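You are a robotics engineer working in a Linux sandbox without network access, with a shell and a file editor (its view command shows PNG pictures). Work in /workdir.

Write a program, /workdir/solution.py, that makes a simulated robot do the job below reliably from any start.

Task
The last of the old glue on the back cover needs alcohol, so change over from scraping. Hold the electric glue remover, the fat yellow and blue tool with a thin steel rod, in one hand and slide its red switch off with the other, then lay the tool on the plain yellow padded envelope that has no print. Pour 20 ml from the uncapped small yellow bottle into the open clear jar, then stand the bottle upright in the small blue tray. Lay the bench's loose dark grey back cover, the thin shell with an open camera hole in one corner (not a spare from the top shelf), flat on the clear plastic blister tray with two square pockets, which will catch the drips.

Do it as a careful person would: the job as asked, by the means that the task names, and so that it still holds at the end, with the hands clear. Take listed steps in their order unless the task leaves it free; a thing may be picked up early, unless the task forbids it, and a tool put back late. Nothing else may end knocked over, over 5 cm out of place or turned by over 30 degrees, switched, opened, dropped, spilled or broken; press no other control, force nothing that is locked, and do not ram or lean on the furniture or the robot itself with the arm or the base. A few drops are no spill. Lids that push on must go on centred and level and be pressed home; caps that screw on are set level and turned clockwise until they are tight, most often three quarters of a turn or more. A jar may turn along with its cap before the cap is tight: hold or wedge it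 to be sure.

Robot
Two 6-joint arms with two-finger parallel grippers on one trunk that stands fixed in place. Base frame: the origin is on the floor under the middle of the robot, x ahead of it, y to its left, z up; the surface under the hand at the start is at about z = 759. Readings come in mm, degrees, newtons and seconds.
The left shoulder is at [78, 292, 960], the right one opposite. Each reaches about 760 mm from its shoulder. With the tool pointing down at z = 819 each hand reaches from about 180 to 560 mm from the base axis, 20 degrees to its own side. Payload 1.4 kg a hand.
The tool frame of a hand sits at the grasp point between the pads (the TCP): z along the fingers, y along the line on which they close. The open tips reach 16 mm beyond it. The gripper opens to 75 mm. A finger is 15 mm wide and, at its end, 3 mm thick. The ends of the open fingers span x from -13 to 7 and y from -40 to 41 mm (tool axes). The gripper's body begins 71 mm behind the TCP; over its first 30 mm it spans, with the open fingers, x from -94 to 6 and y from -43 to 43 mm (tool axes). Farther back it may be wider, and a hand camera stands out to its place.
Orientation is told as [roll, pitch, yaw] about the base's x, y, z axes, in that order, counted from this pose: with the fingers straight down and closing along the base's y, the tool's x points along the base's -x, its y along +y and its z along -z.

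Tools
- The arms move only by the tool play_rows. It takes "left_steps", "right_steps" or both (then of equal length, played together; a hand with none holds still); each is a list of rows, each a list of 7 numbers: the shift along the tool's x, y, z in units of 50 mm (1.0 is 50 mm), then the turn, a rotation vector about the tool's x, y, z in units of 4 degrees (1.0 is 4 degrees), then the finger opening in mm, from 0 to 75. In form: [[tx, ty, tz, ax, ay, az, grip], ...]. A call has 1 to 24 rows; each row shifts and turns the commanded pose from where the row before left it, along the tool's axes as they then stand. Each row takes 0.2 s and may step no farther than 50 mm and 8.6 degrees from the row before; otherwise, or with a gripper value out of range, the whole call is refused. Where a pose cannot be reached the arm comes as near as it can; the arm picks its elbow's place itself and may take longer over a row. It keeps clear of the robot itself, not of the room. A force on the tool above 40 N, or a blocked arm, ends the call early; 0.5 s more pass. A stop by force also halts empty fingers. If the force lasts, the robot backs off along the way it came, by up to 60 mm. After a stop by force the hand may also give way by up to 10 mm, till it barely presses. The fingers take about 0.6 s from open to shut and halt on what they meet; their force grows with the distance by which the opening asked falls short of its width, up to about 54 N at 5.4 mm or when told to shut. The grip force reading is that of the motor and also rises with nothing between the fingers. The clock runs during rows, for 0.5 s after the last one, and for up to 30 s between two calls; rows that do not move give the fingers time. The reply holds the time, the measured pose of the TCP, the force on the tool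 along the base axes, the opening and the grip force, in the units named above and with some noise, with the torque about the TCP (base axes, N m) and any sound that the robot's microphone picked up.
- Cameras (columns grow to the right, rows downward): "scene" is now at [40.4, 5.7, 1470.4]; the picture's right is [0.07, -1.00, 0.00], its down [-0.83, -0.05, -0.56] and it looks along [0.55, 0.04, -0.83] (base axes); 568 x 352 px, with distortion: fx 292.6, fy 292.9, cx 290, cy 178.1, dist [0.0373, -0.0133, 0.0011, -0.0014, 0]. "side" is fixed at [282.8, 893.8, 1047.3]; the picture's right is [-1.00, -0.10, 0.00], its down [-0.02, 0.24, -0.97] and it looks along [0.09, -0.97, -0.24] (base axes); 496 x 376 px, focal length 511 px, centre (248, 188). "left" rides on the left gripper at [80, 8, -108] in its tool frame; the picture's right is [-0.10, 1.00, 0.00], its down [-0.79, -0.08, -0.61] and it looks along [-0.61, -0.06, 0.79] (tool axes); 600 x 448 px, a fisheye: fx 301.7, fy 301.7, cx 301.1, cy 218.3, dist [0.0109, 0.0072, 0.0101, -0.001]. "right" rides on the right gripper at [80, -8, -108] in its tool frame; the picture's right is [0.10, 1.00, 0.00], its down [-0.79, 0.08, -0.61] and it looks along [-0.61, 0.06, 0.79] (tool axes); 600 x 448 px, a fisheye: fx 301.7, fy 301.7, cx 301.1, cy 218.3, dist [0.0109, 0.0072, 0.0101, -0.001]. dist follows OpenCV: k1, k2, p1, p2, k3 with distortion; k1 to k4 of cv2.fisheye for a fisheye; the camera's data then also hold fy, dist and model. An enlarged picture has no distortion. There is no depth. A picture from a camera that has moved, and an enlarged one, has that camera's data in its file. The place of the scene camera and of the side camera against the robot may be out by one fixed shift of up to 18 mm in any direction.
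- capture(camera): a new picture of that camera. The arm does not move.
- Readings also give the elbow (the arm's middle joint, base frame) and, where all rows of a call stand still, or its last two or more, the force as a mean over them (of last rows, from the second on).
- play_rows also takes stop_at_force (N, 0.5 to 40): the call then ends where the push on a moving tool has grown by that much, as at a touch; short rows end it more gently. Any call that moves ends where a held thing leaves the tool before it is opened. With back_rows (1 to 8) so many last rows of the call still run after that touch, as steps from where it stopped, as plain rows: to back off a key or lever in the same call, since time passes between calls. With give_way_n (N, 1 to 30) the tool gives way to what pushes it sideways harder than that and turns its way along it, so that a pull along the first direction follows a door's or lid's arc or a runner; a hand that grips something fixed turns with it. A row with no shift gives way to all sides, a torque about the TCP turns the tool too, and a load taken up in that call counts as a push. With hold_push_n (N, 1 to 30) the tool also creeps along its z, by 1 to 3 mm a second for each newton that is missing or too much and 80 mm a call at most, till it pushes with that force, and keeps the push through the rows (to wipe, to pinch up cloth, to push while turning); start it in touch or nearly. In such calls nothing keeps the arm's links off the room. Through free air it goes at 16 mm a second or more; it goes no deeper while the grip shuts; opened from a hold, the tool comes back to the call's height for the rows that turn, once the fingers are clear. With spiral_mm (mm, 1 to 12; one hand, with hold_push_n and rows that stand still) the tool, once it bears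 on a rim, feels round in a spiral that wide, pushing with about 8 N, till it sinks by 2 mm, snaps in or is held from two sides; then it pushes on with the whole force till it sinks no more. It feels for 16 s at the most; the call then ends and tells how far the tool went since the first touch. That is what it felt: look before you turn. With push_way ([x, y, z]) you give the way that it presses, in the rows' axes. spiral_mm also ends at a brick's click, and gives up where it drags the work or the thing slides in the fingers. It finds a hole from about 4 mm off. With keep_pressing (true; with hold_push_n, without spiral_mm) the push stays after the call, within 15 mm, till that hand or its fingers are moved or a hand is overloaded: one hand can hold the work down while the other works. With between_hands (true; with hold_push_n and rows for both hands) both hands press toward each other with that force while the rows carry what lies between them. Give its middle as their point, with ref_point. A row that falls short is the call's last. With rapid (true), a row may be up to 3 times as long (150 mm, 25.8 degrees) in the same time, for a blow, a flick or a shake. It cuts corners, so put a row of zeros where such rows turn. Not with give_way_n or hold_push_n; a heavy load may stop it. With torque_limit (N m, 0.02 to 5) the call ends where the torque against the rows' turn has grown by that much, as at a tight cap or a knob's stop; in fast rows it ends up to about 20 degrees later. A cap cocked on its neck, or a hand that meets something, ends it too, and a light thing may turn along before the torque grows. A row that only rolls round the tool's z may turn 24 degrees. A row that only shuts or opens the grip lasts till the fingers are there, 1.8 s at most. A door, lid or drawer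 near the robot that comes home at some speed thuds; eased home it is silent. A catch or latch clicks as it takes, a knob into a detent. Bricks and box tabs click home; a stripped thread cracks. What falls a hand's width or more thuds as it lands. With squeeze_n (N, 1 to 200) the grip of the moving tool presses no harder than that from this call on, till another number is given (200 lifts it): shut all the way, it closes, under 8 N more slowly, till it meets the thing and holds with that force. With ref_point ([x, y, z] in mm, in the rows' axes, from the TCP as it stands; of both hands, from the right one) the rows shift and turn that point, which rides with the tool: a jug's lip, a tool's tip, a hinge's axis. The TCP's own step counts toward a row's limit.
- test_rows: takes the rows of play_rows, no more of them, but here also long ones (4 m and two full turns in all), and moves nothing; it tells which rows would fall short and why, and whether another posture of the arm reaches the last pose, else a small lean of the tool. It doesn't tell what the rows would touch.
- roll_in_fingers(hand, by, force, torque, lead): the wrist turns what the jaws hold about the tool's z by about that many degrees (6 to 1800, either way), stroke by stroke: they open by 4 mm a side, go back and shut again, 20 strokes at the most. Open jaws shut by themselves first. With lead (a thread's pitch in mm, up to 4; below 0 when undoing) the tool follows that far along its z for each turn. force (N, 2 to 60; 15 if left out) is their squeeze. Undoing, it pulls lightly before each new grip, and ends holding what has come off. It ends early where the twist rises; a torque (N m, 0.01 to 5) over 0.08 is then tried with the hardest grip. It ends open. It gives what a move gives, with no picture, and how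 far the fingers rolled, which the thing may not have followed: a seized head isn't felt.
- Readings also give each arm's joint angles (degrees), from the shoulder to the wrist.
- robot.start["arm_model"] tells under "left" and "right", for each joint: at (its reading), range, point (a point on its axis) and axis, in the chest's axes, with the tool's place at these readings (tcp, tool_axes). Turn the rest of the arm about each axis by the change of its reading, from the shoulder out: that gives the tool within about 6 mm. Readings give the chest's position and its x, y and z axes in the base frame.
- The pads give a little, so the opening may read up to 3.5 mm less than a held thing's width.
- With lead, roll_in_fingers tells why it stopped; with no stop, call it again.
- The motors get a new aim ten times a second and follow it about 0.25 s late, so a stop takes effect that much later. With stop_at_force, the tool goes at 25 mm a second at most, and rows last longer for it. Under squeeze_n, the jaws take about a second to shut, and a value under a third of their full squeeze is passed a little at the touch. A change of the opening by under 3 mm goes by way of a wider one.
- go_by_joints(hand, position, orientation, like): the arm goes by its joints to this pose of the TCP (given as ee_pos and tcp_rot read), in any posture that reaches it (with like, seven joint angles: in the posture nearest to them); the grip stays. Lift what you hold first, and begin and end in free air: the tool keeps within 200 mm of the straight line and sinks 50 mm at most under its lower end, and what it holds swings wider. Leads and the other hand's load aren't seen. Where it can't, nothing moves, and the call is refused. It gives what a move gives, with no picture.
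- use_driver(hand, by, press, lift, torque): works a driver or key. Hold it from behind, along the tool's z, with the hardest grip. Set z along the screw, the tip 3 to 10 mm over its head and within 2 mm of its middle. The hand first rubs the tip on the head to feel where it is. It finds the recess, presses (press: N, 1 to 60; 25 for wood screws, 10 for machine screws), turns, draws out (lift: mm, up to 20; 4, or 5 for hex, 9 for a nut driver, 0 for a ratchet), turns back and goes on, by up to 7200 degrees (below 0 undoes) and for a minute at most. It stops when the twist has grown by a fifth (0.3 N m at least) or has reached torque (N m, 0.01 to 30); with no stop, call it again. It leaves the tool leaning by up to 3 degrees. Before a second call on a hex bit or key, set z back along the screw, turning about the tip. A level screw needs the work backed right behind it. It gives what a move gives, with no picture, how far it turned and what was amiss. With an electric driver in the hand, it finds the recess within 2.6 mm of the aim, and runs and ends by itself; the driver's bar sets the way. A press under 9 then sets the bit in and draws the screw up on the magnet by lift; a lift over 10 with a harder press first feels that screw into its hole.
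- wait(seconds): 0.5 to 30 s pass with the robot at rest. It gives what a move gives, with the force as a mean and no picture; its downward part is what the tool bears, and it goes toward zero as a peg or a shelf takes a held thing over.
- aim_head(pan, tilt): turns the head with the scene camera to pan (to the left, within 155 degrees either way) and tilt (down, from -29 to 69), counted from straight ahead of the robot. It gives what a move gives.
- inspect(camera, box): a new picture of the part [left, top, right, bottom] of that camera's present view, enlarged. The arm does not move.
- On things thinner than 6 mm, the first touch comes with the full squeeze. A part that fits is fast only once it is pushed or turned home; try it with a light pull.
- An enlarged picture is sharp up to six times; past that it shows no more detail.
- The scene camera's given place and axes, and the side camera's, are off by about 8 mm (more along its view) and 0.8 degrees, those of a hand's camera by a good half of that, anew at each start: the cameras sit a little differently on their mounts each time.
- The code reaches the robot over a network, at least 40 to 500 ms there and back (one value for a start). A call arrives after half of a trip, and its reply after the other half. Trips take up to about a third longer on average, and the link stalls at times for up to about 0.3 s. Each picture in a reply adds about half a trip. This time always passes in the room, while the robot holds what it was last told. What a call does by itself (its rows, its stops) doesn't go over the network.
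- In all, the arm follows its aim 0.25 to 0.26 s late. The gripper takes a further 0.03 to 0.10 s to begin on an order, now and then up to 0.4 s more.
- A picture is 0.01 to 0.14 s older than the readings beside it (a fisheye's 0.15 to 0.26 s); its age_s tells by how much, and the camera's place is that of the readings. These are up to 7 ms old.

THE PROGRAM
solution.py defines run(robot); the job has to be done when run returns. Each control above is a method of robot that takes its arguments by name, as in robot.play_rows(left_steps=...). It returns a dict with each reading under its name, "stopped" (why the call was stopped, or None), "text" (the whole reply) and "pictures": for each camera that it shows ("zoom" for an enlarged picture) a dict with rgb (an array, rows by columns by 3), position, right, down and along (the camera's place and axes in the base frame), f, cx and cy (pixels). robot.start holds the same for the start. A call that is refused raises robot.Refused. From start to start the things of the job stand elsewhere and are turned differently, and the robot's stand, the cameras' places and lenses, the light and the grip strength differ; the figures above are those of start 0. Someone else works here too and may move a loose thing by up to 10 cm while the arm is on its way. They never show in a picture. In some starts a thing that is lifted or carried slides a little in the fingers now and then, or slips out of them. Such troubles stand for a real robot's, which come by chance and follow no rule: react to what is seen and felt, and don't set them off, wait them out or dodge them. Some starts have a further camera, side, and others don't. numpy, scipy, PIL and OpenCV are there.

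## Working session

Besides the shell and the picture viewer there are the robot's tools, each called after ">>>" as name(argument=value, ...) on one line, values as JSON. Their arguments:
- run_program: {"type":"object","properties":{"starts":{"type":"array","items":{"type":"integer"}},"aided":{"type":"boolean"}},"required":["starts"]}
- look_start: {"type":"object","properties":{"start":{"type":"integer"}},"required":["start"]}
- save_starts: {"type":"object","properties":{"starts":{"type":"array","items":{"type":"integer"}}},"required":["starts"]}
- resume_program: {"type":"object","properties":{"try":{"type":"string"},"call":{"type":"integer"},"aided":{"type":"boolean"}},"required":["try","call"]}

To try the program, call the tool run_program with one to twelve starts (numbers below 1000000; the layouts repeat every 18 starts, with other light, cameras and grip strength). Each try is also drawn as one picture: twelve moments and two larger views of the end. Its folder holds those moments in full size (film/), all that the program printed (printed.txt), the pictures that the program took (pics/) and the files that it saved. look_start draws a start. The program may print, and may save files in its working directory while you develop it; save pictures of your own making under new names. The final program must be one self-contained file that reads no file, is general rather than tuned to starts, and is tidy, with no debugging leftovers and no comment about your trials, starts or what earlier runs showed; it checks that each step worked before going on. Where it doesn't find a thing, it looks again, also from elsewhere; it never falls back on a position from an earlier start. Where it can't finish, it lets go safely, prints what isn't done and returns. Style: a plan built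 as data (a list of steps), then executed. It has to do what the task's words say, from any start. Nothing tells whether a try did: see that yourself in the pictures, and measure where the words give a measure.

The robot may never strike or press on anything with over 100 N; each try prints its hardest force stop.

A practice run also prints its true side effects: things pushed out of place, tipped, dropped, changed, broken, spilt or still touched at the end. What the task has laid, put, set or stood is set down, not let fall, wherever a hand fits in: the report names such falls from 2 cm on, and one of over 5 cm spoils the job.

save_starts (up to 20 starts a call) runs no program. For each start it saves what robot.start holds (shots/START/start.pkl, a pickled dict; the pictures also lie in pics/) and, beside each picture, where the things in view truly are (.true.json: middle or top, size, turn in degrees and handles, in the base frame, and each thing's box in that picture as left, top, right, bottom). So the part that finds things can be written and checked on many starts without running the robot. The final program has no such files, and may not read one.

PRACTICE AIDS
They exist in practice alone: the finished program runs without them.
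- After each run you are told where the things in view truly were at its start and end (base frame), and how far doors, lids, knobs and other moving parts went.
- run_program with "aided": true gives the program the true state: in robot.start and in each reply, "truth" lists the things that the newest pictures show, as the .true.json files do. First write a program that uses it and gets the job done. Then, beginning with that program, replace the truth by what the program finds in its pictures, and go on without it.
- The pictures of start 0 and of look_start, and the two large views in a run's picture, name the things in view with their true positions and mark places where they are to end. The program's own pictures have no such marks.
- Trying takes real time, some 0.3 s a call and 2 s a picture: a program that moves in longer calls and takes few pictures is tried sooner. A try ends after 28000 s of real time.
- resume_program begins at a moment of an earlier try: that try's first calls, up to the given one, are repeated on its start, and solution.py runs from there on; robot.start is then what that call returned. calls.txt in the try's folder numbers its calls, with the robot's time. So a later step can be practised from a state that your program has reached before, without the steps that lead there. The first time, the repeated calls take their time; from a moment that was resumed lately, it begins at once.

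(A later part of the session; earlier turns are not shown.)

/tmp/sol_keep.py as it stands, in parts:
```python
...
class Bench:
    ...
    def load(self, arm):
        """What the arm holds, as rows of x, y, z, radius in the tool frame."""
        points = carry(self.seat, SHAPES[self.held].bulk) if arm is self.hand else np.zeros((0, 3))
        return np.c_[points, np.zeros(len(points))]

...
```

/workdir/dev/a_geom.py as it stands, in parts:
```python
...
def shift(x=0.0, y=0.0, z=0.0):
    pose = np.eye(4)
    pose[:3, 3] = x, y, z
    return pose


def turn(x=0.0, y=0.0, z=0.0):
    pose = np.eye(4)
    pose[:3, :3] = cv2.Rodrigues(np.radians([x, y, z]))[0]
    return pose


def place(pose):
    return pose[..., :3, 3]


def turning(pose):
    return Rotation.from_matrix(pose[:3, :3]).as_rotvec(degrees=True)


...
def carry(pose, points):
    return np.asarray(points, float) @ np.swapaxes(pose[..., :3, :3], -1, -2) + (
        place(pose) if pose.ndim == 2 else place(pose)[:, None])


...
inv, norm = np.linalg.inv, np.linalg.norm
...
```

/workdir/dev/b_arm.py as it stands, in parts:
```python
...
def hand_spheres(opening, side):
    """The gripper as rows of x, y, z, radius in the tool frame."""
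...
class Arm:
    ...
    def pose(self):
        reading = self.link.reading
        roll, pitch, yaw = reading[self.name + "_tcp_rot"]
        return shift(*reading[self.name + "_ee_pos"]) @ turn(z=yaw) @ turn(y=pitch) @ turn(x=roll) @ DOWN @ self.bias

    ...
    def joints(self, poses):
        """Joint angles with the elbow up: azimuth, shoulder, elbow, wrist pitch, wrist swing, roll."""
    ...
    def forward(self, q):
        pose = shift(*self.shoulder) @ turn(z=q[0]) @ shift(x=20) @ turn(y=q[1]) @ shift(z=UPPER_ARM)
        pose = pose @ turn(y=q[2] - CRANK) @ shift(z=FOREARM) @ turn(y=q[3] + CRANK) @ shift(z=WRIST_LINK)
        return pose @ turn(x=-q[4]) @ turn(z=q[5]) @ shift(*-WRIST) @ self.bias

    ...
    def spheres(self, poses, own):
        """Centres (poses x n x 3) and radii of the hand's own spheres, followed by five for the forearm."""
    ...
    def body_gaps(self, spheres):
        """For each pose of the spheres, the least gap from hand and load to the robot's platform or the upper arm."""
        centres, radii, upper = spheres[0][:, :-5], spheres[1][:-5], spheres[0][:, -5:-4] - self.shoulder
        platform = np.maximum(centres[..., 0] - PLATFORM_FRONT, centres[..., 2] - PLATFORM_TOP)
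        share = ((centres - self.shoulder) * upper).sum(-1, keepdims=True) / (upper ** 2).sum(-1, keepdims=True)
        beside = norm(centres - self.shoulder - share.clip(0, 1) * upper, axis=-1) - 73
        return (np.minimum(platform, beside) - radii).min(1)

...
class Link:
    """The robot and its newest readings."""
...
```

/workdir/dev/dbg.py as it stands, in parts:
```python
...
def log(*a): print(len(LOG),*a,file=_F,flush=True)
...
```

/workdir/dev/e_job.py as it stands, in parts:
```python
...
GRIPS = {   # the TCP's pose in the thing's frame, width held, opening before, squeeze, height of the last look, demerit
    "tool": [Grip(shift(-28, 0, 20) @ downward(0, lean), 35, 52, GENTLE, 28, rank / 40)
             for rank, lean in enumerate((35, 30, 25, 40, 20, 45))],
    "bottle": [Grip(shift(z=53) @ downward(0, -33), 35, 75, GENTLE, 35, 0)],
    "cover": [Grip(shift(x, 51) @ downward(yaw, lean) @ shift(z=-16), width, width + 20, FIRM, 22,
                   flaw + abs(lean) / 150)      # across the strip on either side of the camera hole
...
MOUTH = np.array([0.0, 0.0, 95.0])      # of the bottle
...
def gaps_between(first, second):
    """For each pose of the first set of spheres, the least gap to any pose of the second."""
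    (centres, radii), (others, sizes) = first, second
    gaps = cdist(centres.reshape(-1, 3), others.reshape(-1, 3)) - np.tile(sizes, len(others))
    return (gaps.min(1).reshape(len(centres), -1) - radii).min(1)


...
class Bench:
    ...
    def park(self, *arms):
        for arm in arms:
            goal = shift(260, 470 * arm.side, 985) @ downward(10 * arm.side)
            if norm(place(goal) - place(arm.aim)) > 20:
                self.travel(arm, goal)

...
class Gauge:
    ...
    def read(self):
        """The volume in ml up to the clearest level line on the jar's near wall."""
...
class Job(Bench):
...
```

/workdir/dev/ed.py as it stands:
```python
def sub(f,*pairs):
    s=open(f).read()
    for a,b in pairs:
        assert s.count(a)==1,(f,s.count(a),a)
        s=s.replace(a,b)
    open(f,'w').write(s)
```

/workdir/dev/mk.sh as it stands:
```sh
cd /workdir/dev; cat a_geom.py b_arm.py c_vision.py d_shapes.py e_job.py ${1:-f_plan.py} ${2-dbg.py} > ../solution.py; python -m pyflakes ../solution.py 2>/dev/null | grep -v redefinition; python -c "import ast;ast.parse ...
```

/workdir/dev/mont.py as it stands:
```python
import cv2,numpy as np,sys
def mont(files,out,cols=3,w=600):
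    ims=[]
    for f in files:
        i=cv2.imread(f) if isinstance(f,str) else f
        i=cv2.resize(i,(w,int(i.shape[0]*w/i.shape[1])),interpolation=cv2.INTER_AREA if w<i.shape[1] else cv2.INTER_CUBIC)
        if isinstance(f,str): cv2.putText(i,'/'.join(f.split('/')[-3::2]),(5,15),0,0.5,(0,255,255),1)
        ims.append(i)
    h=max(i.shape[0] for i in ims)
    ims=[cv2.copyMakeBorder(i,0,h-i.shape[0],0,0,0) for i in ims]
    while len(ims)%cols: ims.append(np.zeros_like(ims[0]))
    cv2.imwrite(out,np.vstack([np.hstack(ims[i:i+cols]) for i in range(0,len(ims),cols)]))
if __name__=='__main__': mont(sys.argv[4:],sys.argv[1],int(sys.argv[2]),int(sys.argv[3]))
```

```bash
cd /workdir/dev; sed -n '1,17p' ../runs/023_start68/log.txt | cut -c1-150;  sed -n '216,430p' ../runs/023_start68/log.txt | grep  "gauge\|!!\|travel\|watch" | cut -c1-150 | awk 'NR<22 || NR%4==0 || /travel|watch/'; sed -n '216,403p' ../runs/023_start68/log.txt | grep "see jar" | cut -c1-120 | awk 'NR%3==0'
```

```text
0 >> prepare [] cpu 1 wall 1
0 >> park ['left', 'right'] cpu 1 wall 1
1    mv l travel 6 at [259.7 470.  988.1] lag [-0.3  0.   3.1] [ 0.6 -0.4  0.1] F [2.1, 0.8, 2.6] w 75.2 0.1 t 2.0
2    mv r travel 7 at [ 261.3 -472.5  980.9] lag [ 1.3 -2.5 -4.1] [-0.4  0.1 -0. ] F [3.8, -2.3, 1.4] w 75.1 0.2 t 4.2
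3 see fingers prepare 1.00 [257.1 471.8 990.7] tilt [0.4 0.2] yaw -169.6 
4 see fingers prepare 0.99 [ 257.5 -469.5  986.5] tilt [ 0.1 -0. ] yaw 169.9 
7 >> survey [['envelope', 'cover', 'blister', 'tray', 'jar', 'bottle', 'cap', 'tool']] cpu 5 wall 37
13 see envelope survey 0.96 [365.2 402.7 753.9] tilt [-1.7 -5.3] yaw -27.9 ('d', [-84.8, 372.7, -5.1])
13 see cover survey 1.00 [ 333.9 -194.7  779.3] tilt [-0.1 -0.5] yaw -17.4 ('d', [-116.1, -224.7, 20.3])
13 see blister survey 0.57 [675.3 104.  758.3] tilt [ 8.9 -2.5] yaw 171.1 ('d', [225.3, 74.0, -0.7])
13 see tray survey 1.00 [380.8  26.9 788. ] tilt [-0.7 -1.3] yaw -15.9 ('d', [-69.2, -3.1, 29.0])
13 see jar survey 0.94 [514.4 231.7 774.4] tilt [-0.9 -0.9] yaw 2.9 ('d', [64.4, 201.7, 15.4])
13 see bottle survey 0.95 [450.1 108.1 771.7] tilt [ 0.6 -0.8] yaw -0.3 ('d', [0.1, 78.1, 12.7])
13 see cap survey 0.82 [565.1 525.4 755.2] tilt [ 0.4 -0.4] yaw 1.7 ('d', [115.1, 495.4, -3.8])
13 see tool survey 0.79 [634.3 233.4 774.3] tilt [-4.5 -1.6] yaw -39.3 ('d', [184.3, 203.4, 15.3])
13 >> take ['tool', 'envelope'] cpu 52 wall 233
13 >> approach ['tool', 'envelope'] cpu 52 wall 233
167 gauge 0.02 level 27.16 sharp 0.69/0.69 tilt 70.3 t 300.0
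172 gauge 0.07 level 27.18 sharp 0.68/0.69 tilt 71.8 t 304.9
176 gauge 0.06 level 27.18 sharp 0.70/0.69 tilt 73.3 t 308.9
180 gauge 0.06 level 27.18 sharp 0.69/0.69 tilt 74.9 t 312.8
184 gauge 0.04 level 27.17 sharp 0.69/0.69 tilt 76.1 t 316.8
189 gauge -0.04 level 27.14 sharp 0.69/0.69 tilt 77.7 t 321.8
193 gauge 0.00 level 27.15 sharp 0.69/0.69 tilt 79.0 t 325.8
197 gauge 0.04 level 27.17 sharp 0.70/0.69 tilt 80.0 t 329.7
201 gauge 0.72 level 27.44 sharp 0.68/0.69 tilt 79.8 t 333.7
205 gauge 0.68 level 27.42 sharp 0.68/0.69 tilt 80.2 t 337.2
209 gauge 0.64 level 27.41 sharp 0.70/0.69 tilt 80.2 t 341.1
213 gauge 0.62 level 27.40 sharp 0.70/0.69 tilt 80.3 t 345.1
217 gauge 0.59 level 27.39 sharp 0.69/0.69 tilt 81.1 t 348.8
221 gauge 0.66 level 27.42 sharp 0.69/0.69 tilt 81.2 t 352.6
225 gauge 0.55 level 27.37 sharp 0.69/0.69 tilt 81.2 t 356.4
229 gauge 0.58 level 27.39 sharp 0.68/0.69 tilt 81.2 t 360.1
233 gauge 0.57 level 27.38 sharp 0.70/0.69 tilt 81.2 t 364.1
237 gauge 0.63 level 27.40 sharp 0.69/0.69 tilt 81.3 t 367.9
241 gauge 0.68 level 27.42 sharp 0.69/0.69 tilt 81.2 t 371.8
245 gauge 1.57 level 27.78 sharp 0.68/0.69 tilt 81.0 t 375.7
249 gauge 1.61 level 27.80 sharp 0.68/0.69 tilt 81.2 t 379.4
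262 gauge 1.57 level 27.78 sharp 0.69/0.69 tilt 81.3 t 392.2
282 gauge 1.70 level 27.83 sharp 0.68/0.69 tilt 81.4 t 412.0
294    mv r travel 15 at [ 263.1 -472.4  985.3] lag [ 3.1 -2.4  0.3] [-0.3  0.1 -0.1] F [4.3, -1.9, 1.2] w 74.9 0.0 t 431.6
296    mv l travel 43 at [396.1 265.5 933.5] lag [-4.4 64.4  1.6] [-34.   -1.9  -0.1] F [0.3, 0.7, 1.7] w 33.8 55.4 t 442.6
300    mv l travel 9 at [516.3 247.1 930.1] lag [-5.  59.6 17.9] [-33.6  -2.2   0.2] F [0.4, 1.0, 2.4] w 33.8 55.1 t 449.9
301    mv r travel 14 at [272.6  48.8 949.5] lag [-0.5 -1.9  2.4] [0.1 0.2 0.1] F [-0.5, -0.6, 1.7] w 74.9 0.1 t 454.1
303 see jar watch 0.92 [512.9 268.9 799.5] tilt [-1.7 -5.6] yaw 15.4 ('d', [-6.0, 41.8, 43.2])
174 see jar spot 0.96 [518.5 227.9 758.9] tilt [-0.1 -0. ] yaw 12.4 ('d', [0.1, -0.0, 0.2])
186 see jar spot 0.97 [518.5 227.6 759.7] tilt [-0.1  0. ] yaw 18.4 ('d', [0.2, -0.2, 0.9])
199 see jar spot 0.96 [518.9 227.6 759.8] tilt [-0.2 -0.1] yaw 20.0 ('d', [0.5, 0.1, -0.0])
211 see jar spot 0.96 [518.4 227.5 759.9] tilt [-0. -0.] yaw 17.8 ('d', [0.0, -0.0, 0.0])
223 see jar spot 0.95 [518.3 227.9 760. ] tilt [0. 0.] yaw 17.5 ('d', [-0.1, -0.0, 0.0])
235 see jar spot 0.95 [518.4 228.  760.1] tilt [ 0. -0.] yaw 18.2 ('d', [0.1, -0.0, 0.0])
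247 see jar spot 0.95 [518.3 228.3 760. ] tilt [0.1 0. ] yaw 18.4 ('d', [-0.2, 0.3, -0.1])
259 see jar spot 0.96 [518.5 228.5 760.1] tilt [ 0. -0.] yaw 18.4 ('d', [0.0, 0.0, 0.0])
274 see jar spot 0.96 [518.5 228.5 760.2] tilt [-0.  0.] yaw 18.5 ('d', [0.0, -0.1, 0.1])
289 see jar spot 0.95 [518.3 228.6 760.1] tilt [-0. -0.] yaw 18.6 ('d', [0.1, 0.1, -0.1])
```

```bash
cd /workdir/dev; cat > t62.py <<'E'
import pickle,numpy as np,sys
np.set_printoptions(suppress=True,precision=1,linewidth=200)
L=pickle.load(open(f'../runs/{sys.argv[1]}/log.pkl','rb'));h=sys.argv[2]
for i in eval(sys.argv[3]):
    c,a,r,p,rd=L[i-1]
    if c=='play_rows':print(i,len(list(a.values())[0]),rd[h+'_ee_pos'],rd[h+'_joint angles'],rd[h+'_contact_force'],rd[h+'_moment'],[l for l in r['text'].split('\n') if l.split(':')[0] not in r or 'allow' in l or 'sound' in l or 'reach' in l])
E
python3 t62.py 023_start68 left "list(range(176,232))+list(range(240,312))" | cut -c1-260 | awk 'NR<12 || NR%3==0 || $1>288'; sed -n '216,430p' ../runs/023_start68/log.txt | grep  "mv l" | cut -c1-150 | awk 'NR%3==0 || $1>288'
```

```text
179 1 [528.4, 285.2, 849.2] [12.7, 34.1, 0.0, 97.9, 31.1, 135.6, 97.2] [-3.1, 2.1, 1.1] [-0.11, 0.01, -0.03] ["left joints allow a turn about the tool's z of: [50.0, -20.0]"]
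183 1 [526.2, 285.5, 846.7] [13.1, 34.7, 0.0, 97.7, 31.6, 136.8, 97.2] [0.0, 0.9, -0.1] [-0.06, -0.01, -0.07] ["left joints allow a turn about the tool's z of: [50.0, -20.0]"]
187 1 [525.8, 285.5, 846.9] [13.1, 34.7, 0.0, 97.6, 32.0, 136.8, 97.2] [-3.4, 1.8, -0.4] [-0.06, -0.03, -0.03] ["left joints allow a turn about the tool's z of: [50.0, -20.0]"]
188 1 [525.7, 285.6, 849.4] [13.6, 34.7, 0.0, 97.6, 32.0, 138.4, 97.2] [-3.3, 2.3, 0.2] [-0.1, -0.03, 0.0] ["left joints allow a turn about the tool's z of: [40.0, -20.0]"]
192 1 [525.9, 285.8, 848.6] [13.9, 35.2, 0.0, 97.2, 32.3, 139.6, 97.2] [-2.9, 2.7, -1.2] [-0.07, -0.02, -0.06] ["left joints allow a turn about the tool's z of: [20.0, -10.0]"]
196 1 [526.3, 285.8, 848.9] [14.3, 35.7, 0.0, 96.8, 32.7, 140.9, 97.7] [-1.8, 1.3, 1.4] [-0.06, 0.04, -0.09] ["left joints allow a turn about the tool's z of: [10.0, 0.0]"]
200 1 [526.1, 285.6, 848.9] [14.3, 35.7, 0.0, 96.8, 32.8, 140.8, 97.7] [-3.4, 2.2, -0.7] [-0.08, -0.01, -0.04] ["left joints allow a turn about the tool's z of: [10.0, 0.0]"]
204 1 [526.2, 285.5, 848.9] [14.3, 35.7, 0.0, 96.7, 32.8, 140.9, 97.7] [-3.4, 1.9, 0.6] [-0.08, -0.01, -0.02] ["left joints allow a turn about the tool's z of: [10.0, 0.0]"]
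208 1 [526.3, 285.3, 848.9] [14.3, 35.7, 0.0, 96.7, 32.8, 140.9, 97.7] [-3.2, 1.9, 0.5] [-0.08, 0.06, -0.05] ["left joints allow a turn about the tool's z of: [10.0, 0.0]"]
212 1 [526.3, 285.5, 849.0] [14.4, 35.7, 0.0, 96.7, 32.8, 140.9, 97.7] [-2.9, 2.4, 0.8] [-0.07, 0.01, -0.06] ["left joints allow a turn about the tool's z of: [10.0, 0.0]"]
216 1 [526.4, 285.5, 849.0] [14.4, 35.8, 0.0, 96.7, 32.8, 140.9, 97.7] [-1.9, 2.0, 0.0] [-0.05, 0.01, -0.04] ["left joints allow a turn about the tool's z of: [10.0, 0.0]"]
220 1 [526.4, 285.4, 849.0] [14.4, 35.8, 0.0, 96.7, 32.8, 140.9, 97.7] [-2.1, 1.8, 0.5] [-0.1, 0.02, -0.08] ["left joints allow a turn about the tool's z of: [10.0, 0.0]"]
240 1 [526.6, 285.1, 848.9] [14.4, 35.8, 0.0, 96.6, 32.9, 140.9, 97.7] [-2.1, 0.6, 1.1] [-0.04, 0.03, -0.04] ["left joints allow a turn about the tool's z of: [10.0, 0.0]"]
252 1 [526.7, 285.5, 848.8] [14.4, 35.9, 0.0, 96.5, 32.9, 140.9, 97.6] [-1.8, 0.9, 0.4] [-0.04, 0.0, 0.0] ["left joints allow a turn about the tool's z of: [10.0, 0.0]"]
261 1 [526.8, 285.5, 848.7] [14.4, 35.9, 0.0, 96.5, 32.9, 140.9, 97.6] [-1.8, 1.0, 0.1] [-0.02, 0.02, 0.01] ["left joints allow a turn about the tool's z of: [10.0, 0.0]"]
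270 1 [526.8, 285.5, 848.7] [14.4, 35.9, 0.0, 96.5, 32.9, 140.9, 97.6] [-1.6, 0.5, 0.1] [-0.01, 0.02, -0.01] ["left joints allow a turn about the tool's z of: [10.0, 0.0]"]
276 1 [526.8, 285.4, 848.7] [14.4, 35.9, 0.0, 96.5, 32.9, 140.9, 97.6] [-0.7, 1.1, -0.2] [-0.04, -0.02, 0.01] ["left joints allow a turn about the tool's z of: [10.0, 0.0]"]
285 1 [526.8, 285.4, 848.7] [14.4, 36.0, 0.0, 96.5, 32.9, 140.9, 97.6] [-1.3, 0.1, 0.7] [-0.05, -0.02, 0.01] ["left joints allow a turn about the tool's z of: [10.0, 0.0]"]
290 1 [526.8, 285.4, 848.6] [14.4, 36.0, 0.0, 96.5, 32.9, 140.9, 97.5] [-1.7, 0.6, 0.0] [-0.04, -0.03, -0.02] ["left joints allow a turn about the tool's z of: [10.0, 0.0]"]
291 1 [526.8, 285.4, 848.6] [14.4, 36.0, 0.0, 96.5, 32.9, 140.9, 97.5] [-0.2, 1.0, 1.2] [-0.01, -0.01, -0.02] ["left joints allow a turn about the tool's z of: [10.0, 0.0]"]
293 17 [525.6, 302.8, 896.0] [-21.7, 43.3, 0.0, 101.0, 18.5, 23.1, 105.8] [-1.6, -0.8, 1.7] [0.15, 0.03, 0.04] ["left joints allow a turn about the tool's z of: [230.0, -10.0]"]
294 20 [525.6, 303.0, 895.8] [-21.7, 43.3, 0.0, 101.0, 18.5, 23.1, 105.8] [-1.7, -2.3, 1.1] [0.05, 0.01, 0.04] ["right joints allow a turn about the tool's z of: [150.0, -90.0]"]
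295 24 [396.5, 264.4, 913.2] [-7.7, 20.0, 0.0, 100.4, 54.8, 56.7, -16.8] [4.9, 2.0, -0.2] [-0.07, 0.04, 0.03] ["left joints allow a turn about the tool's z of: [100.0, -140.0]"]
296 19 [396.1, 265.5, 933.5] [12.5, 0.9, 0.0, 116.1, 48.3, 88.5, -96.7] [0.3, 0.7, 1.7] [-0.03, 0.08, -0.04] ["left joints allow a turn about the tool's z of: [20.0, -230.0]"]
298 3 [395.9, 265.4, 933.4] [12.5, 1.0, 0.0, 116.2, 48.4, 88.5, -96.7] [-1.2, 1.0, 0.7] [-0.02, 0.07, 0.0] ["left joints allow a turn about the tool's z of: [20.0, -230.0]"]
300 9 [516.3, 247.1, 930.1] [2.6, 24.1, 0.0, 89.4, 48.9, 64.6, -101.5] [0.4, 1.0, 2.4] [0.0, 0.01, -0.02] ["left joints allow a turn about the tool's z of: [10.0, -230.0]"]
301 17 [516.1, 246.9, 929.8] [2.6, 24.1, 0.0, 89.4, 48.9, 64.6, -101.5] [0.1, 0.6, 1.5] [0.03, 0.02, -0.06] ["right joints allow a turn about the tool's z of: [90.0, -150.0]"]
308 10 [517.8, 168.5, 923.1] [20.3, 29.9, 0.0, 81.8, 51.3, 87.1, -93.7] [-5.3, 2.5, -1.6] [-0.07, -0.03, -0.06] ["left joints allow a turn about the tool's z of: [20.0, -220.0]"]
171    mv l tilt_by 1 at [528.5 284.6 850.2] lag [ 0.4 -0.8  2.8] [-0.9  0.  -0.1] F [-3.4, 2.4, 1.5] w 33.6 55.7 t 304.9
183    mv l tilt_by 1 at [526.2 285.5 846.7] lag [-1.9 -0.5 -0.3] [-1.   0.4  0. ] F [0.0, 0.9, -0.1] w 33.6 56.5 t 316.8
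192    mv l tilt_by 1 at [525.9 285.8 848.6] lag [-2.2 -0.2 -0.6] [-1.1  0.2  0. ] F [-2.9, 2.7, -1.2] w 33.6 55.9 t 325.8
204    mv l tilt_by 1 at [526.2 285.5 848.9] lag [-1.9 -0.5 -0.8] [-4.4 -0.2  0.2] F [-3.4, 1.9, 0.6] w 33.6 55.5 t 337.2
216    mv l tilt_by 1 at [526.4 285.5 849. ] lag [-1.7 -0.2 -4.2] [-8.9 -0.4  0.2] F [-1.9, 2.0, 0.0] w 33.6 55.9 t 348.8
228    mv l tilt_by 1 at [526.5 285.3 849. ] lag [-1.6  0.1 -7.7] [-13.4  -0.7   0.2] F [-1.9, 1.0, 0.2] w 33.6 56.1 t 360.1
240    mv l tilt_by 1 at [526.6 285.1 848.9] lag [ -1.6   0.7 -11.2] [-17.9  -1.    0.2] F [-2.1, 0.6, 1.1] w 33.6 55.9 t 371.8
252    mv l tilt_by 1 at [526.7 285.5 848.8] lag [ -1.5   2.2 -14.5] [-22.3  -1.2   0.2] F [-1.8, 0.9, 0.4] w 33.6 55.6 t 383.4
261    mv l tilt_by 1 at [526.8 285.5 848.7] lag [ -1.7   4.9 -16.9] [-25.3  -1.4   0.2] F [-1.8, 1.0, 0.1] w 33.8 55.3 t 392.2
270    mv l advance 1 at [526.8 285.5 848.7] lag [ -2.5   9.4 -18.2] [-26.8  -1.4   0.1] F [-1.6, 0.5, 0.1] w 33.8 55.5 t 401.1
276    mv l tilt_by 1 at [526.8 285.4 848.7] lag [ -2.7  12.5 -20.1] [-29.8  -1.5   0.2] F [-0.7, 1.1, -0.2] w 33.8 55.5 t 407.2
285    mv l advance 1 at [526.8 285.4 848.7] lag [ -2.9  17.7 -21.1] [-31.3  -1.6   0.1] F [-1.3, 0.1, 0.7] w 33.8 55.6 t 415.8
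290    mv l advance 1 at [526.8 285.4 848.6] lag [ -3.1  20.8 -21.9] [-32.8  -1.7   0.1] F [-1.7, 0.6, 0.0] w 33.8 55.3 t 420.8
291    mv l tilt_by 1 at [526.8 285.4 848.6] lag [ -3.1  21.4 -22.4] [-34.3  -1.8   0.1] F [-0.2, 1.0, 1.2] w 33.8 55.2 t 421.9
293    mv l tilt_by 17 at [525.6 302.8 896. ] lag [ -5.   49.4 -23.6] [-32.6  -2.1  -0.1] F [-1.6, -0.8, 1.7] w 33.8 55.3 t 426.7
296    mv l travel 43 at [396.1 265.5 933.5] lag [-4.4 64.4  1.6] [-34.   -1.9  -0.1] F [0.3, 0.7, 1.7] w 33.8 55.4 t 442.6
298    mv l grip 3 at [395.9 265.4 933.4] lag [-4.6 64.3  1.5] [-34.   -1.9  -0.1] F [-1.2, 1.0, 0.7] w 33.8 55.4 t 445.8
300    mv l travel 9 at [516.3 247.1 930.1] lag [-5.  59.6 17.9] [-33.6  -2.2   0.2] F [0.4, 1.0, 2.4] w 33.8 55.1 t 449.9
308    mv l settle 10 at [517.8 168.5 923.1] lag [-5.  44.1 56.1] [-33.9  -1.8  -0. ] F [-5.3, 2.5, -1.6] w 33.8 55.2 t 466.3
```

```bash
cd /workdir/dev; cat > t57.py <<'E'
import pickle,numpy as np,sys
src=''.join(open(f).read() for f in('a_geom.py','b_arm.py','c_vision.py','d_shapes.py','e_job.py'));exec(src)
np.set_printoptions(suppress=True,precision=1,linewidth=200)
L=pickle.load(open(f'../runs/{sys.argv[1]}/log.pkl','rb'))
class K:pass
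k=K()
for i in eval(sys.argv[2]):
    k.reading=L[i-1][4]
    l,r=Arm(k,'left'),Arm(k,'right')
    A=l.spheres(l.pose[None],hand_spheres(l.width,1));B=r.spheres(r.pose[None],hand_spheres(r.width,-1))
    g=cdist(A[0][0],B[0][0])-A[1][:,None]-B[1][None];a,b=np.unravel_index(g.argmin(),g.shape)
    print(i,place(l.pose),place(r.pose),'gap %.0f'%g.min(),a-len(g),b-len(g),A[0][0][a],B[0][0][b],'body',l.body_gaps(A))
    print('  ',l.joints(l.pose),k.reading['left_joint angles'],'cam',carry(l.pose,[80,8,-108]),'cam-forearm',norm(A[0][0][-5:]-carry(l.pose,[80,8,-108]),axis=1))
E
python3 t57.py 023_start68 "(171,188,196,291)"; python3 -c "
import pickle;s=pickle.load(open('../shots/0/start.pkl','rb'));
for j in s['arm_model']['left']['joints']:print(j)" 2>&1 | cut -c1-200;  python3 t62.py 023_start68 left "range(308,440)" | cut -c1-200 | awk 'NR<8 || NR%5==0'
```

```text
171 [528.5 284.6 850.2] [243.1 101.4 949.7] gap 62 -3 -87 [ 331.4  244.  1122.8] [ 274.1  181.8 1050.1] body [194.1]
   [-11.6  33.3  97.8  31.4  42.2 -96.9] [11.6, 33.3, 0.0, 97.8, 31.4, 132.2, 96.9] cam [495.8 156.5 875.5] cam-forearm [424.8 366.3 309.6 255.9 207.5]
188 [525.7 285.6 849.4] [242.9 101.5 949.5] gap 54 -3 -87 [ 333.3  233.9 1117.1] [ 273.9  182.  1049.8] body [193.5]
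   [-13.6  34.7  97.5  32.1  48.4 -97.3] [13.6, 34.7, 0.0, 97.6, 32.0, 138.4, 97.2] cam [493.3 155.5 861.3] cam-forearm [427.  368.5 311.7 257.9 209.2]
196 [526.3 285.8 848.9] [242.9 101.6 949.4] gap 51 -3 -87 [ 335.8  229.5 1113.8] [ 273.9  182.1 1049.7] body [193.1]
   [-14.3  35.7  96.8  32.7  50.9 -97.6] [14.3, 35.7, 0.0, 96.8, 32.7, 140.9, 97.7] cam [494.2 155.2 855.1] cam-forearm [427.5 369.  312.2 258.4 209.8]
291 [526.8 285.4 848.6] [243.2 101.6 948.7] gap 51 -3 -87 [ 336.4  229.2 1113.4] [ 274.3  182.2 1048.9] body [193.1]
   [-14.3  35.9  96.6  32.7  50.9 -97.4] [14.4, 36.0, 0.0, 96.5, 32.9, 140.9, 97.5] cam [494.3 154.9 854.8] cam-forearm [427.2 368.7 312.  258.3 209.8]
Traceback (most recent call last):
  File "<string>", line 3, in <module>
    for j in s['arm_model']['left']['joints']:print(j)
             ~~~~~~~~~~~~~~~~~~~~~~^^^^^^^^^^
KeyError: 'joints'
308 10 [517.8, 168.5, 923.1] [20.3, 29.9, 0.0, 81.8, 51.3, 87.1, -93.7] [-5.3, 2.5, -1.6] [-0.07, -0.03, -0.06] ["left joints allow a turn about the tool's z of: [20.0, -220.0]"]
312 7 [519.2, 145.7, 882.5] [20.9, 32.8, 0.0, 86.4, 43.0, 81.9, -93.9] [-3.8, 1.4, 0.0] [0.06, -0.04, 0.03] ["left joints allow a turn about the tool's z of: [20.0, -220.0]"]
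316 5 [518.2, 145.6, 851.5] [17.1, 34.2, 0.0, 91.6, 35.5, 70.9, -93.6] [3.4, -0.8, 0.9] [0.1, 0.05, -0.07] ["left joints allow a turn about the tool's z of: [20.0, -220.0]"]
320 4 [519.9, 161.1, 842.3] [12.1, 35.1, 0.0, 93.2, 33.2, 61.8, -91.9] [0.0, 0.2, 2.3] [0.1, 0.01, -0.01] ["left joints allow a turn about the tool's z of: [20.0, -220.0]"]
324 4 [521.5, 170.0, 836.6] [9.4, 35.1, 0.0, 96.1, 28.0, 57.3, -84.4] [3.5, -1.7, -1.0] [0.05, 0.0, -0.05] ["left joints allow a turn about the tool's z of: [30.0, -210.0]"]
328 2 [520.6, 170.5, 838.0] [9.3, 35.0, 0.0, 95.6, 29.0, 57.3, -84.5] [-0.5, -1.5, -2.6] [0.09, -0.05, 0.05] ["left joints allow a turn about the tool's z of: [30.0, -210.0]"]
329 1 [523.9, 169.7, 841.7] [9.0, 34.9, 0.0, 95.5, 28.2, 56.2, -83.7] [7.9, -0.5, -2.2] [0.09, 0.04, 0.01] ["left joints allow a turn about the tool's z of: [30.0, -210.0]"]
338 1 [523.9, 169.8, 850.8] [8.4, 33.9, 0.0, 95.4, 28.8, 54.5, -83.6] [3.0, 0.2, -2.1] [0.08, -0.01, -0.01] ["left joints allow a turn about the tool's z of: [30.0, -210.0]"]
352 1 [524.9, 163.2, 853.6] [7.4, 33.1, 0.0, 98.5, 23.1, 49.3, -81.2] [4.3, -1.0, -0.1] [0.13, 0.06, 0.08] ["left joints allow a turn about the tool's z of: [30.0, -200.0]"]
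366 1 [526.0, 160.7, 851.7] [6.8, 33.1, 0.0, 100.8, 18.6, 46.6, -79.9] [2.5, -0.5, 0.3] [0.09, 0.02, 0.0] ["left joints allow a turn about the tool's z of: [30.0, -200.0]"]
377 1 [526.2, 162.3, 850.8] [5.3, 33.1, 0.0, 103.8, 13.0, 42.1, -78.6] [2.2, 0.6, 0.7] [0.07, 0.06, 0.0] ["left joints allow a turn about the tool's z of: [40.0, -200.0]"]
397 1 [527.3, 161.4, 852.9] [4.0, 33.1, 0.0, 106.8, 6.0, 37.7, -75.0] [-3.7, -0.6, -0.6] [0.09, -0.12, 0.02] ["left joints allow a turn about the tool's z of: [40.0, -200.0]"]
409 17 [500.2, 281.2, 876.3] [16.9, 51.7, 0.0, 62.7, 79.0, 114.8, -89.6] [-6.4, 3.2, 0.2] [-0.07, 0.01, -0.03] ["right joints allow a turn about the tool's z of: [150.0, -90.0]"]
419 5 [399.9, 7.0, 888.0] [56.0, 57.1, 0.0, 52.5, 82.9, 119.6, -67.5] [3.4, -5.4, -0.2] [0.01, 0.06, 0.02] ["left joints allow a turn about the tool's z of: [50.0, -20.0]"]
424 2 [403.9, 21.7, 849.5] [54.9, 56.0, 0.0, 64.1, 71.7, 121.2, -68.8] [-2.1, 2.6, 2.2] [0.04, 0.06, 0.0] ["left joints allow a turn about the tool's z of: [40.0, -190.0]"]
429 1 [401.6, 23.7, 814.2] [55.0, 59.3, 0.0, 66.4, 67.1, 121.2, -68.6] [-3.1, 4.6, 0.7] [0.0, 0.06, -0.05] ["left joints allow a turn about the tool's z of: [40.0, -190.0]"]
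435 3 [402.3, 23.5, 813.1] [55.0, 59.4, 0.0, 66.5, 66.7, 121.4, -68.6] [0.7, -0.3, -0.2] [0.0, 0.02, 0.01] ["left joints allow a turn about the tool's z of: [40.0, -190.0]"]
```

```bash
cd /workdir/runs/023_start68; python3 ../../dev/mont.py /tmp/m.png 2 800 v013_blister.jpg v466_blister.jpg; ls film | head -20
```

```text
00_0s.png
01_69s.png
02_97s.png
03_138s.png
04_204s.png
05_286s.png
06_353s.png
07_487s.png
08_683s.png
09_901s.png
10_1009s.png
11_1166s.png
```

View /tmp/m.png

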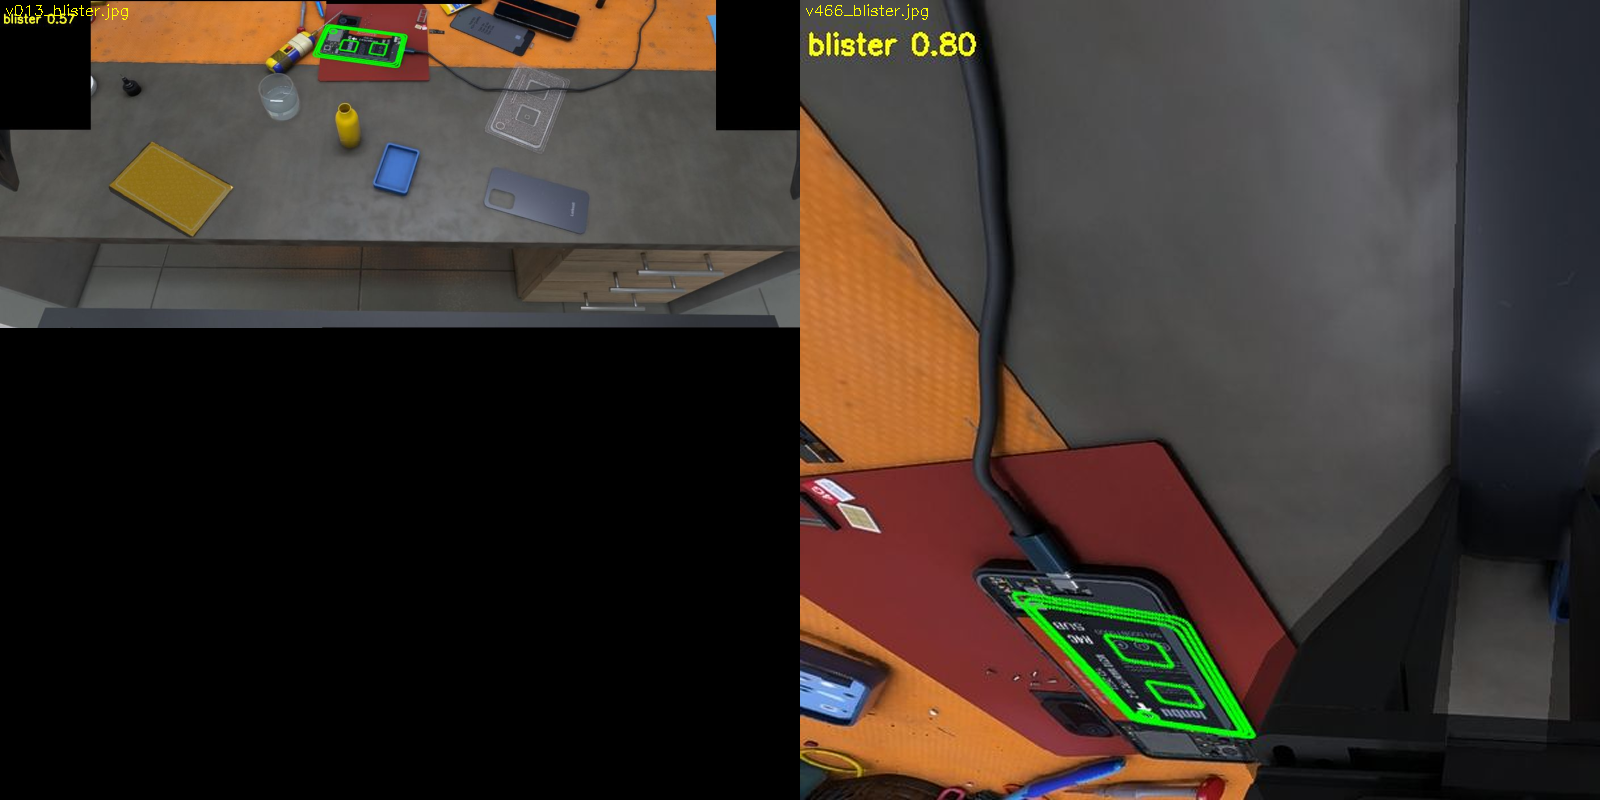

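```bash
cd /workdir/dev; sed -n '/^SHAPES/,$p' d_shapes.py; grep -n "" ../runs/023_start68/calls.txt | sed -n '190,198p' | cut -c1-150; cat > x_probe.py <<'E'

def run(robot):
    link=Link(robot);l,r=Arm(link,'left'),Arm(link,'right')
    print(place(l.pose),link.reading['left_joint angles'])
    def rows(a,path):
        out=[];aim=a.aim
        for p in path:
            s=inv(aim)@p;aim=p;out.append([*map(float,place(s)/50),*map(float,turning(s)/4),33.])
        return out
    mouth=carry(l.pose@inv(GRIPS['bottle'][0].pose),MOUTH)
    for ang in (1,3,6,15):
        g=shift(*mouth)@turn(x=ang)@shift(*-mouth)@l.pose
        rep=robot.test_rows(left_steps=rows(l,[g]));print(ang,{k:v for k,v in rep.items() if k!='pictures'})
    for d in ((0,-20,0),(0,20,0),(-20,0,0),(20,0,0),(0,0,20),(0,0,-20)):
        print(d,robot.test_rows(left_steps=rows(l,[shift(*d)@l.pose]))['text'])
        print('  r',robot.test_rows(right_steps=rows(r,[shift(*d)@r.pose]))['text'])
E
sh mk.sh x_probe.py ""
```

```text
SHAPES = {
    "envelope": Shape(98, 3, 180, lines=[rounded(92, 172, 1, 2), rounded(80, 159.5, 4, 3.5)],
                      patches=[("yellow", 1, area(80, 160, 2)), ("yellow", -1, rounded(104, 184, 4, 2))]),
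    "cover": Shape(87, 2, 360, lines=[rounded(73, 158, 9, 1.5), rounded(28.3, 39.5, 7, 1.5, -16.3, 52.7)],
                   patches=[("slate", 0.4, area(62, 100, 2, 0, -22)), ("slate", -0.1, area(18, 28, 2, -16, 53))]),
    "blister": Shape(100, 4, 360, lines=[rounded(102.6, 169.5, 7, 1), rounded(94, 160.7, 8, 1),
                                         rounded(87.4, 154, 9, 2.2), rounded(14.4, 14.4, 7.2, 3, -29.4, -65.3),
                                         rounded(33.5, 30.2, 3, 0.6, 4, 35.5), rounded(31.8, 31.6, 3, 0.6, 6, -23.7)],
                     patches=[("glint", 0.5, rounded(72, 130, 5, 3))]),
    "tray": Shape(49, 12, 180, lines=[rounded(80, 56, 6, 12), rounded(74, 50, 3, 12)],
                  patches=[("blue", 1, area(70, 46, 8)), ("blue", -0.5, rounded(100, 76, 10, 8))]),
    "jar": jar_shape(ring(JAR_RADIUS, FIRST_LEVEL)),
    "bottle": Shape(18, 95, 0, lines=[ring(8.6, 95)], solids=[np.vstack([ring(17.5, 0), ring(18, 66), ring(14.5, 72)])],
                    patches=[("yellow", 1, ring(15, 10)), ("yellow", 1, ring(15, 65))]),
    "cap": Shape(13, 49, 0, solids=[np.vstack([ring(13, 0), ring(13, 22)])],
                 patches=[("dark", 1, ring(7, 12)), ("dark", -1, ring(36, 12))]),
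    "tool": TOOL_SHAPES[0],
}
190:190 322.6 s inspect
191:191 323.3 s inspect
192:192 325.8 s play_rows
193:193 326.0 s inspect
194:194 326.6 s inspect
195:195 327.3 s inspect
196:196 329.7 s play_rows
197:197 330.0 s inspect
198:198 330.5 s inspect
```

>>> resume_program(try="023_start68", call=197)

```text
start 68: the program ran to its end; ended at 330 s after 16 calls; force stops 0; side effects: bottle yellow tipped; bottle yellow is still touched; picture: runs/024_start68/film.png
truly, at the start (base frame, mm): electric glue remover middle [633.0, 229.0, 772.0], turned -38.0 degrees; glue remover switch middle [632.0, 229.0, 787.0], slid to 6.0 (shut 0.0, open 6.0); wide padded envelope middle [364.0, 382.0, 761.0], turned -28.0 degrees; yellow needle bottle middle [455.0, 105.0, 806.0], turned -163.0 degrees; alcohol jar middle [517.0, 227.0, 791.0], turned 53.0 degrees; screw tray middle [398.0, 26.0, 765.0], turned -15.0 degrees; phone back cover middle [350.0, -196.0, 760.0], turned -17.0 degrees; two-pocket blister tray middle [531.0, -205.0, 762.0], turned 65.0 degrees; charging cable middle [636.0, -300.0, 763.0]; replacement screen middle [708.0, -157.0, 761.0], turned -29.0 degrees; clamping rubber band middle [745.0, -245.0, 766.0]; rubber-banded phone middle [745.0, -245.0, 766.0], turned -24.0 degrees; glue tube cap middle [780.0, -380.0, 773.0], turned -90.0 degrees; charging plug middle [646.0, 1.0, 767.0], turned -9.0 degrees; charging board middle [702.0, -45.0, 761.0], turned -94.0 degrees; needle cap middle [550.0, 500.0, 783.0], turned -90.0 degrees
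truly, at the end (base frame, mm): electric glue remover middle [366.0, 381.0, 774.0], turned 63.0 degrees; wide padded envelope middle [364.0, 382.0, 760.0], turned -28.0 degrees; yellow needle bottle middle [526.0, 287.0, 849.0], turned 11.0 degrees; alcohol jar middle [517.0, 227.0, 791.0], turned 53.0 degrees; screw tray middle [398.0, 26.0, 765.0], turned -15.0 degrees; phone back cover middle [350.0, -196.0, 760.0], turned -17.0 degrees; two-pocket blister tray middle [531.0, -205.0, 762.0], turned 65.0 degrees; screwdriver swivel middle [692.0, 219.0, 768.0], turned to 0.0 degrees (shut 0.0, open 360.0); glue remover rod middle [401.0, 450.0, 775.0], turned to 660146.8 degrees (shut 0.0, open 360.0); needle cap middle [550.0, 500.0, 783.0], turned -90.0 degrees; red-capped screwdriver middle [754.0, 224.0, 765.0], turned -176.0 degrees; opened phone middle [661.0, 98.0, 766.0], turned -9.0 degrees; camera bezel middle [725.0, 129.0, 764.0], turned -10.0 degrees; red silicone mat top [738.0, 75.0, 762.0], turned -90.0 degrees; cleaning toothbrush middle [814.0, 212.0, 766.0], turned 21.0 degrees; charging plug middle [646.0, 1.0, 767.0], turned -9.0 degrees
truly, parts that move: glue remover switch slides from 0 (shut) to 6 (open) mm: 6 at the start, -0 to 6 on the way, 0 at the end; screwdriver swivel turns from 0 (shut) to 360 (open) degrees: 0 at the start, 0 to 0 on the way, 0 at the end; glue remover rod turns from 0 (shut) to 360 (open) degrees: 290165 at the start, 290165 to 660147 on the way, 660147 at the end
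 the tool turned by [-8.0, -4.0, -12.0] degrees about the base axes)', 'left hand would fall short': 'row 1 (row 1: the arm would meet the other arm; short by 5.0 mm and 6.0 degrees; no clear posture reaches the last pose from here; it does with the tool turned by [-8.0, -4.0, -12.0] degrees about the base axes)'}
15 {'stopped': None, 'text': 'left hand would fall short: row 1 (row 1: the arm would meet the other arm; short by 11.0 mm and 16.0 degrees; no clear posture reaches the last pose from here; it does with the tool turned by [-14.0, 4.0, -4.0] degrees about the base axes)', 'left hand would fall short': 'row 1 (row 1: the arm would meet the other arm; short by 11.0 mm and 16.0 degrees; no clear posture reaches the last pose from here; it does with the tool turned by [-14.0, 4.0, -4.0] degrees about the base axes)'}
(0, -20, 0) left hand would fall short: row 1 (row 1: the arm would meet the other arm; short by 20.0 mm and 0.0 degrees; no clear posture reaches the last pose from here; it does with the tool turned by [-8.0, -6.0, -11.0] degrees about the base axes)
  r every row is in reach
(0, 20, 0) every row is in reach
  r right hand would fall short: row 1 (row 1: the arm would meet the other arm; short by 19.0 mm and 0.0 degrees; no clear posture reaches the last pose from here; it does with the tool turned by [13.0, 5.0, 6.0] degrees about the base axes)
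(-20, 0, 0) left hand would fall short: row 1 (row 1: the arm would meet the other arm; short by 20.0 mm and 0.0 degrees; no clear posture reaches the last pose from here; it does with the tool turned by [2.0, -10.0, -11.0] degrees about the base axes)
  r every row is in reach
(20, 0, 0) every row is in reach
  r right hand would fall short: row 1 (row 1: the arm would meet the other arm; short by 20.0 mm and 0.0 degrees; no clear posture reaches the last pose from here; it does with the tool turned by [5.0, 13.0, 4.0] degrees about the base axes)
(0, 0, 20) every row is in reach
  r right hand would fall short: row 1 (row 1: the arm would meet the other arm; short by 20.0 mm and 0.0 degrees; no clear posture reaches the last pose from here; it does with the tool turned by [13.0, 5.0, 6.0] degrees about the base axes)
(0, 0, -20) left hand would fall short: row 1 (row 1: the arm would meet the other arm; short by 20.0 mm and 0.0 degrees; no clear posture reaches the last pose from here; it does with the tool turned by [-8.0, -6.0, -11.0] degrees about the base axes)
  r every row is in reach
```

```bash
cd /workdir/dev; cat > x_probe.py <<'E'
import pickle,re
def run(robot):
    J=Job(robot);J.park(*J.arms);rng=np.random.default_rng(1);out=[]
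    def rows(a,path,w):
        o=[];aim=a.aim
        for p in path:
            s=inv(aim)@p;aim=p;o.append([*map(float,place(s)/50),*map(float,turning(s)/4),w])
        return o
    def S(a,p,w):return a.spheres(np.array(p),hand_spheres(w,a.side))
    def rand(a):
        while 1:
            q=np.array([rng.uniform(-10,68)*-a.side,rng.uniform(-20,65),rng.uniform(45,130),rng.uniform(0,75),rng.uniform(-55,55),rng.uniform(-105,105)])
            p=a.forward(q)
            if 830<p[2,3]<1020 and p[0,3]>170 and p[2,2]<-.3 and a.body_gaps(S(a,[p],75))[0]>25:return q
    while len(out)<700:
        a,b=J.arms[::rng.choice([1,-1])];wa,wb=(float(rng.choice([33,75])) for _ in 'ab')
        qb,qa=rand(b),rand(a);pb=b.forward(qb);B=S(b,[pb],wb)
        if not -15<gaps_between(S(a,[a.forward(qa)],wa),B)[0]<0:continue
        q0=a.joints(a.aim);way=[a.forward(q0+(qa-q0)*k) for k in np.linspace(0,1,150)];A=S(a,way,wa);g=gaps_between(A,B)
        if g[0]<130 or a.body_gaps(A).min()<15:continue
        k0=np.argmax(g<95);k1=np.argmax(g<-5) or 149
        if k1-k0<8:continue
        ks=np.linspace(k0,k1,18)/149
        pa=[a.aim]*3+[a.forward(q0+(qa-q0)*k0/149*k) for k in(1/3,2/3,1)]+[a.forward(q0+(qa-q0)*k) for k in ks]
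        qb0=b.joints(b.aim);pB=[b.forward(qb0+(qb-qb0)*k) for k in(1/3,2/3,1)]+[pb]*21
        try:t=robot.test_rows(**{a.name+'_steps':rows(a,pa,wa),b.name+'_steps':rows(b,pB,wb)})['text']
        except robot.Refused as e:t='refused '+str(e)
        out.append((a.name,pa,wa,pb,wb,t))
    pickle.dump(out,open('probe.pkl','wb'))
    for o in out[:5]:print(o[0],o[-1][:300])
E
sh mk.sh x_probe.py ""
```

```text
(no output)
```

>>> resume_program(try="023_start68", call=2)

```text
start 68: the program crashed; ended at 4 s after 0 calls; force stops 0; side effects: none; picture: runs/025_start68/film.png
truly, at the start (base frame, mm): electric glue remover middle [633.0, 229.0, 772.0], turned -38.0 degrees; glue remover switch middle [632.0, 229.0, 787.0], slid to 6.0 (shut 0.0, open 6.0); wide padded envelope middle [364.0, 382.0, 761.0], turned -28.0 degrees; yellow needle bottle middle [455.0, 105.0, 806.0], turned -163.0 degrees; alcohol jar middle [517.0, 227.0, 791.0], turned 53.0 degrees; screw tray middle [398.0, 26.0, 765.0], turned -15.0 degrees; phone back cover middle [350.0, -196.0, 760.0], turned -17.0 degrees; two-pocket blister tray middle [531.0, -205.0, 762.0], turned 65.0 degrees; charging cable middle [636.0, -300.0, 763.0]; replacement screen middle [708.0, -157.0, 761.0], turned -29.0 degrees; clamping rubber band middle [745.0, -245.0, 766.0]; rubber-banded phone middle [745.0, -245.0, 766.0], turned -24.0 degrees; glue tube cap middle [780.0, -380.0, 773.0], turned -90.0 degrees; charging plug middle [646.0, 1.0, 767.0], turned -9.0 degrees; charging board middle [702.0, -45.0, 761.0], turned -94.0 degrees; needle cap middle [550.0, 500.0, 783.0], turned -90.0 degrees
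truly, at the end (base frame, mm): electric glue remover middle [633.0, 229.0, 772.0], turned -38.0 degrees; wide padded envelope middle [364.0, 382.0, 761.0], turned -28.0 degrees; yellow needle bottle middle [455.0, 105.0, 806.0], turned -163.0 degrees; alcohol jar middle [517.0, 227.0, 791.0], turned 53.0 degrees; screw tray middle [398.0, 26.0, 765.0], turned -15.0 degrees; phone back cover middle [350.0, -196.0, 760.0], turned -17.0 degrees; two-pocket blister tray middle [531.0, -205.0, 762.0], turned 65.0 degrees; needle cap middle [550.0, 500.0, 783.0], turned -90.0 degrees; jar lid middle [550.0, 600.0, 765.0], turned -90.0 degrees
truly, parts that move: glue remover switch slides from 0 (shut) to 6 (open) mm: 6 at the start, 6 to 6 on the way, 6 at the end
Traceback (most recent call last):
  File "solution.py", line 1256, in run
    J=Job(robot);J.park(*J.arms);rng=np.random.default_rng(1);out=[]
  File "solution.py", line 950, in __init__
    super().__init__(robot)
    ~~~~~~~~~~~~~~~~^^^^^^^
  File "solution.py", line 670, in __init__
    self.cameras = {arm: Camera(self.link, arm.name, robot.start["pictures"][arm.name], arm) for arm in self.arms}
                                                     ~~~~~~~~~~~~~~~~~~~~~~~^^^^^^^^^^
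KeyError: 'left'
```

```bash
cd /workdir/dev; python3 - <<'E'
from ed import sub
sub('x_probe.py',('J=Job(robot);J.park(*J.arms);','J=Link(robot);J.arms=[Arm(J,"left"),Arm(J,"right")];'))
E
sh mk.sh x_probe.py ""
```

```text
(no output)
```

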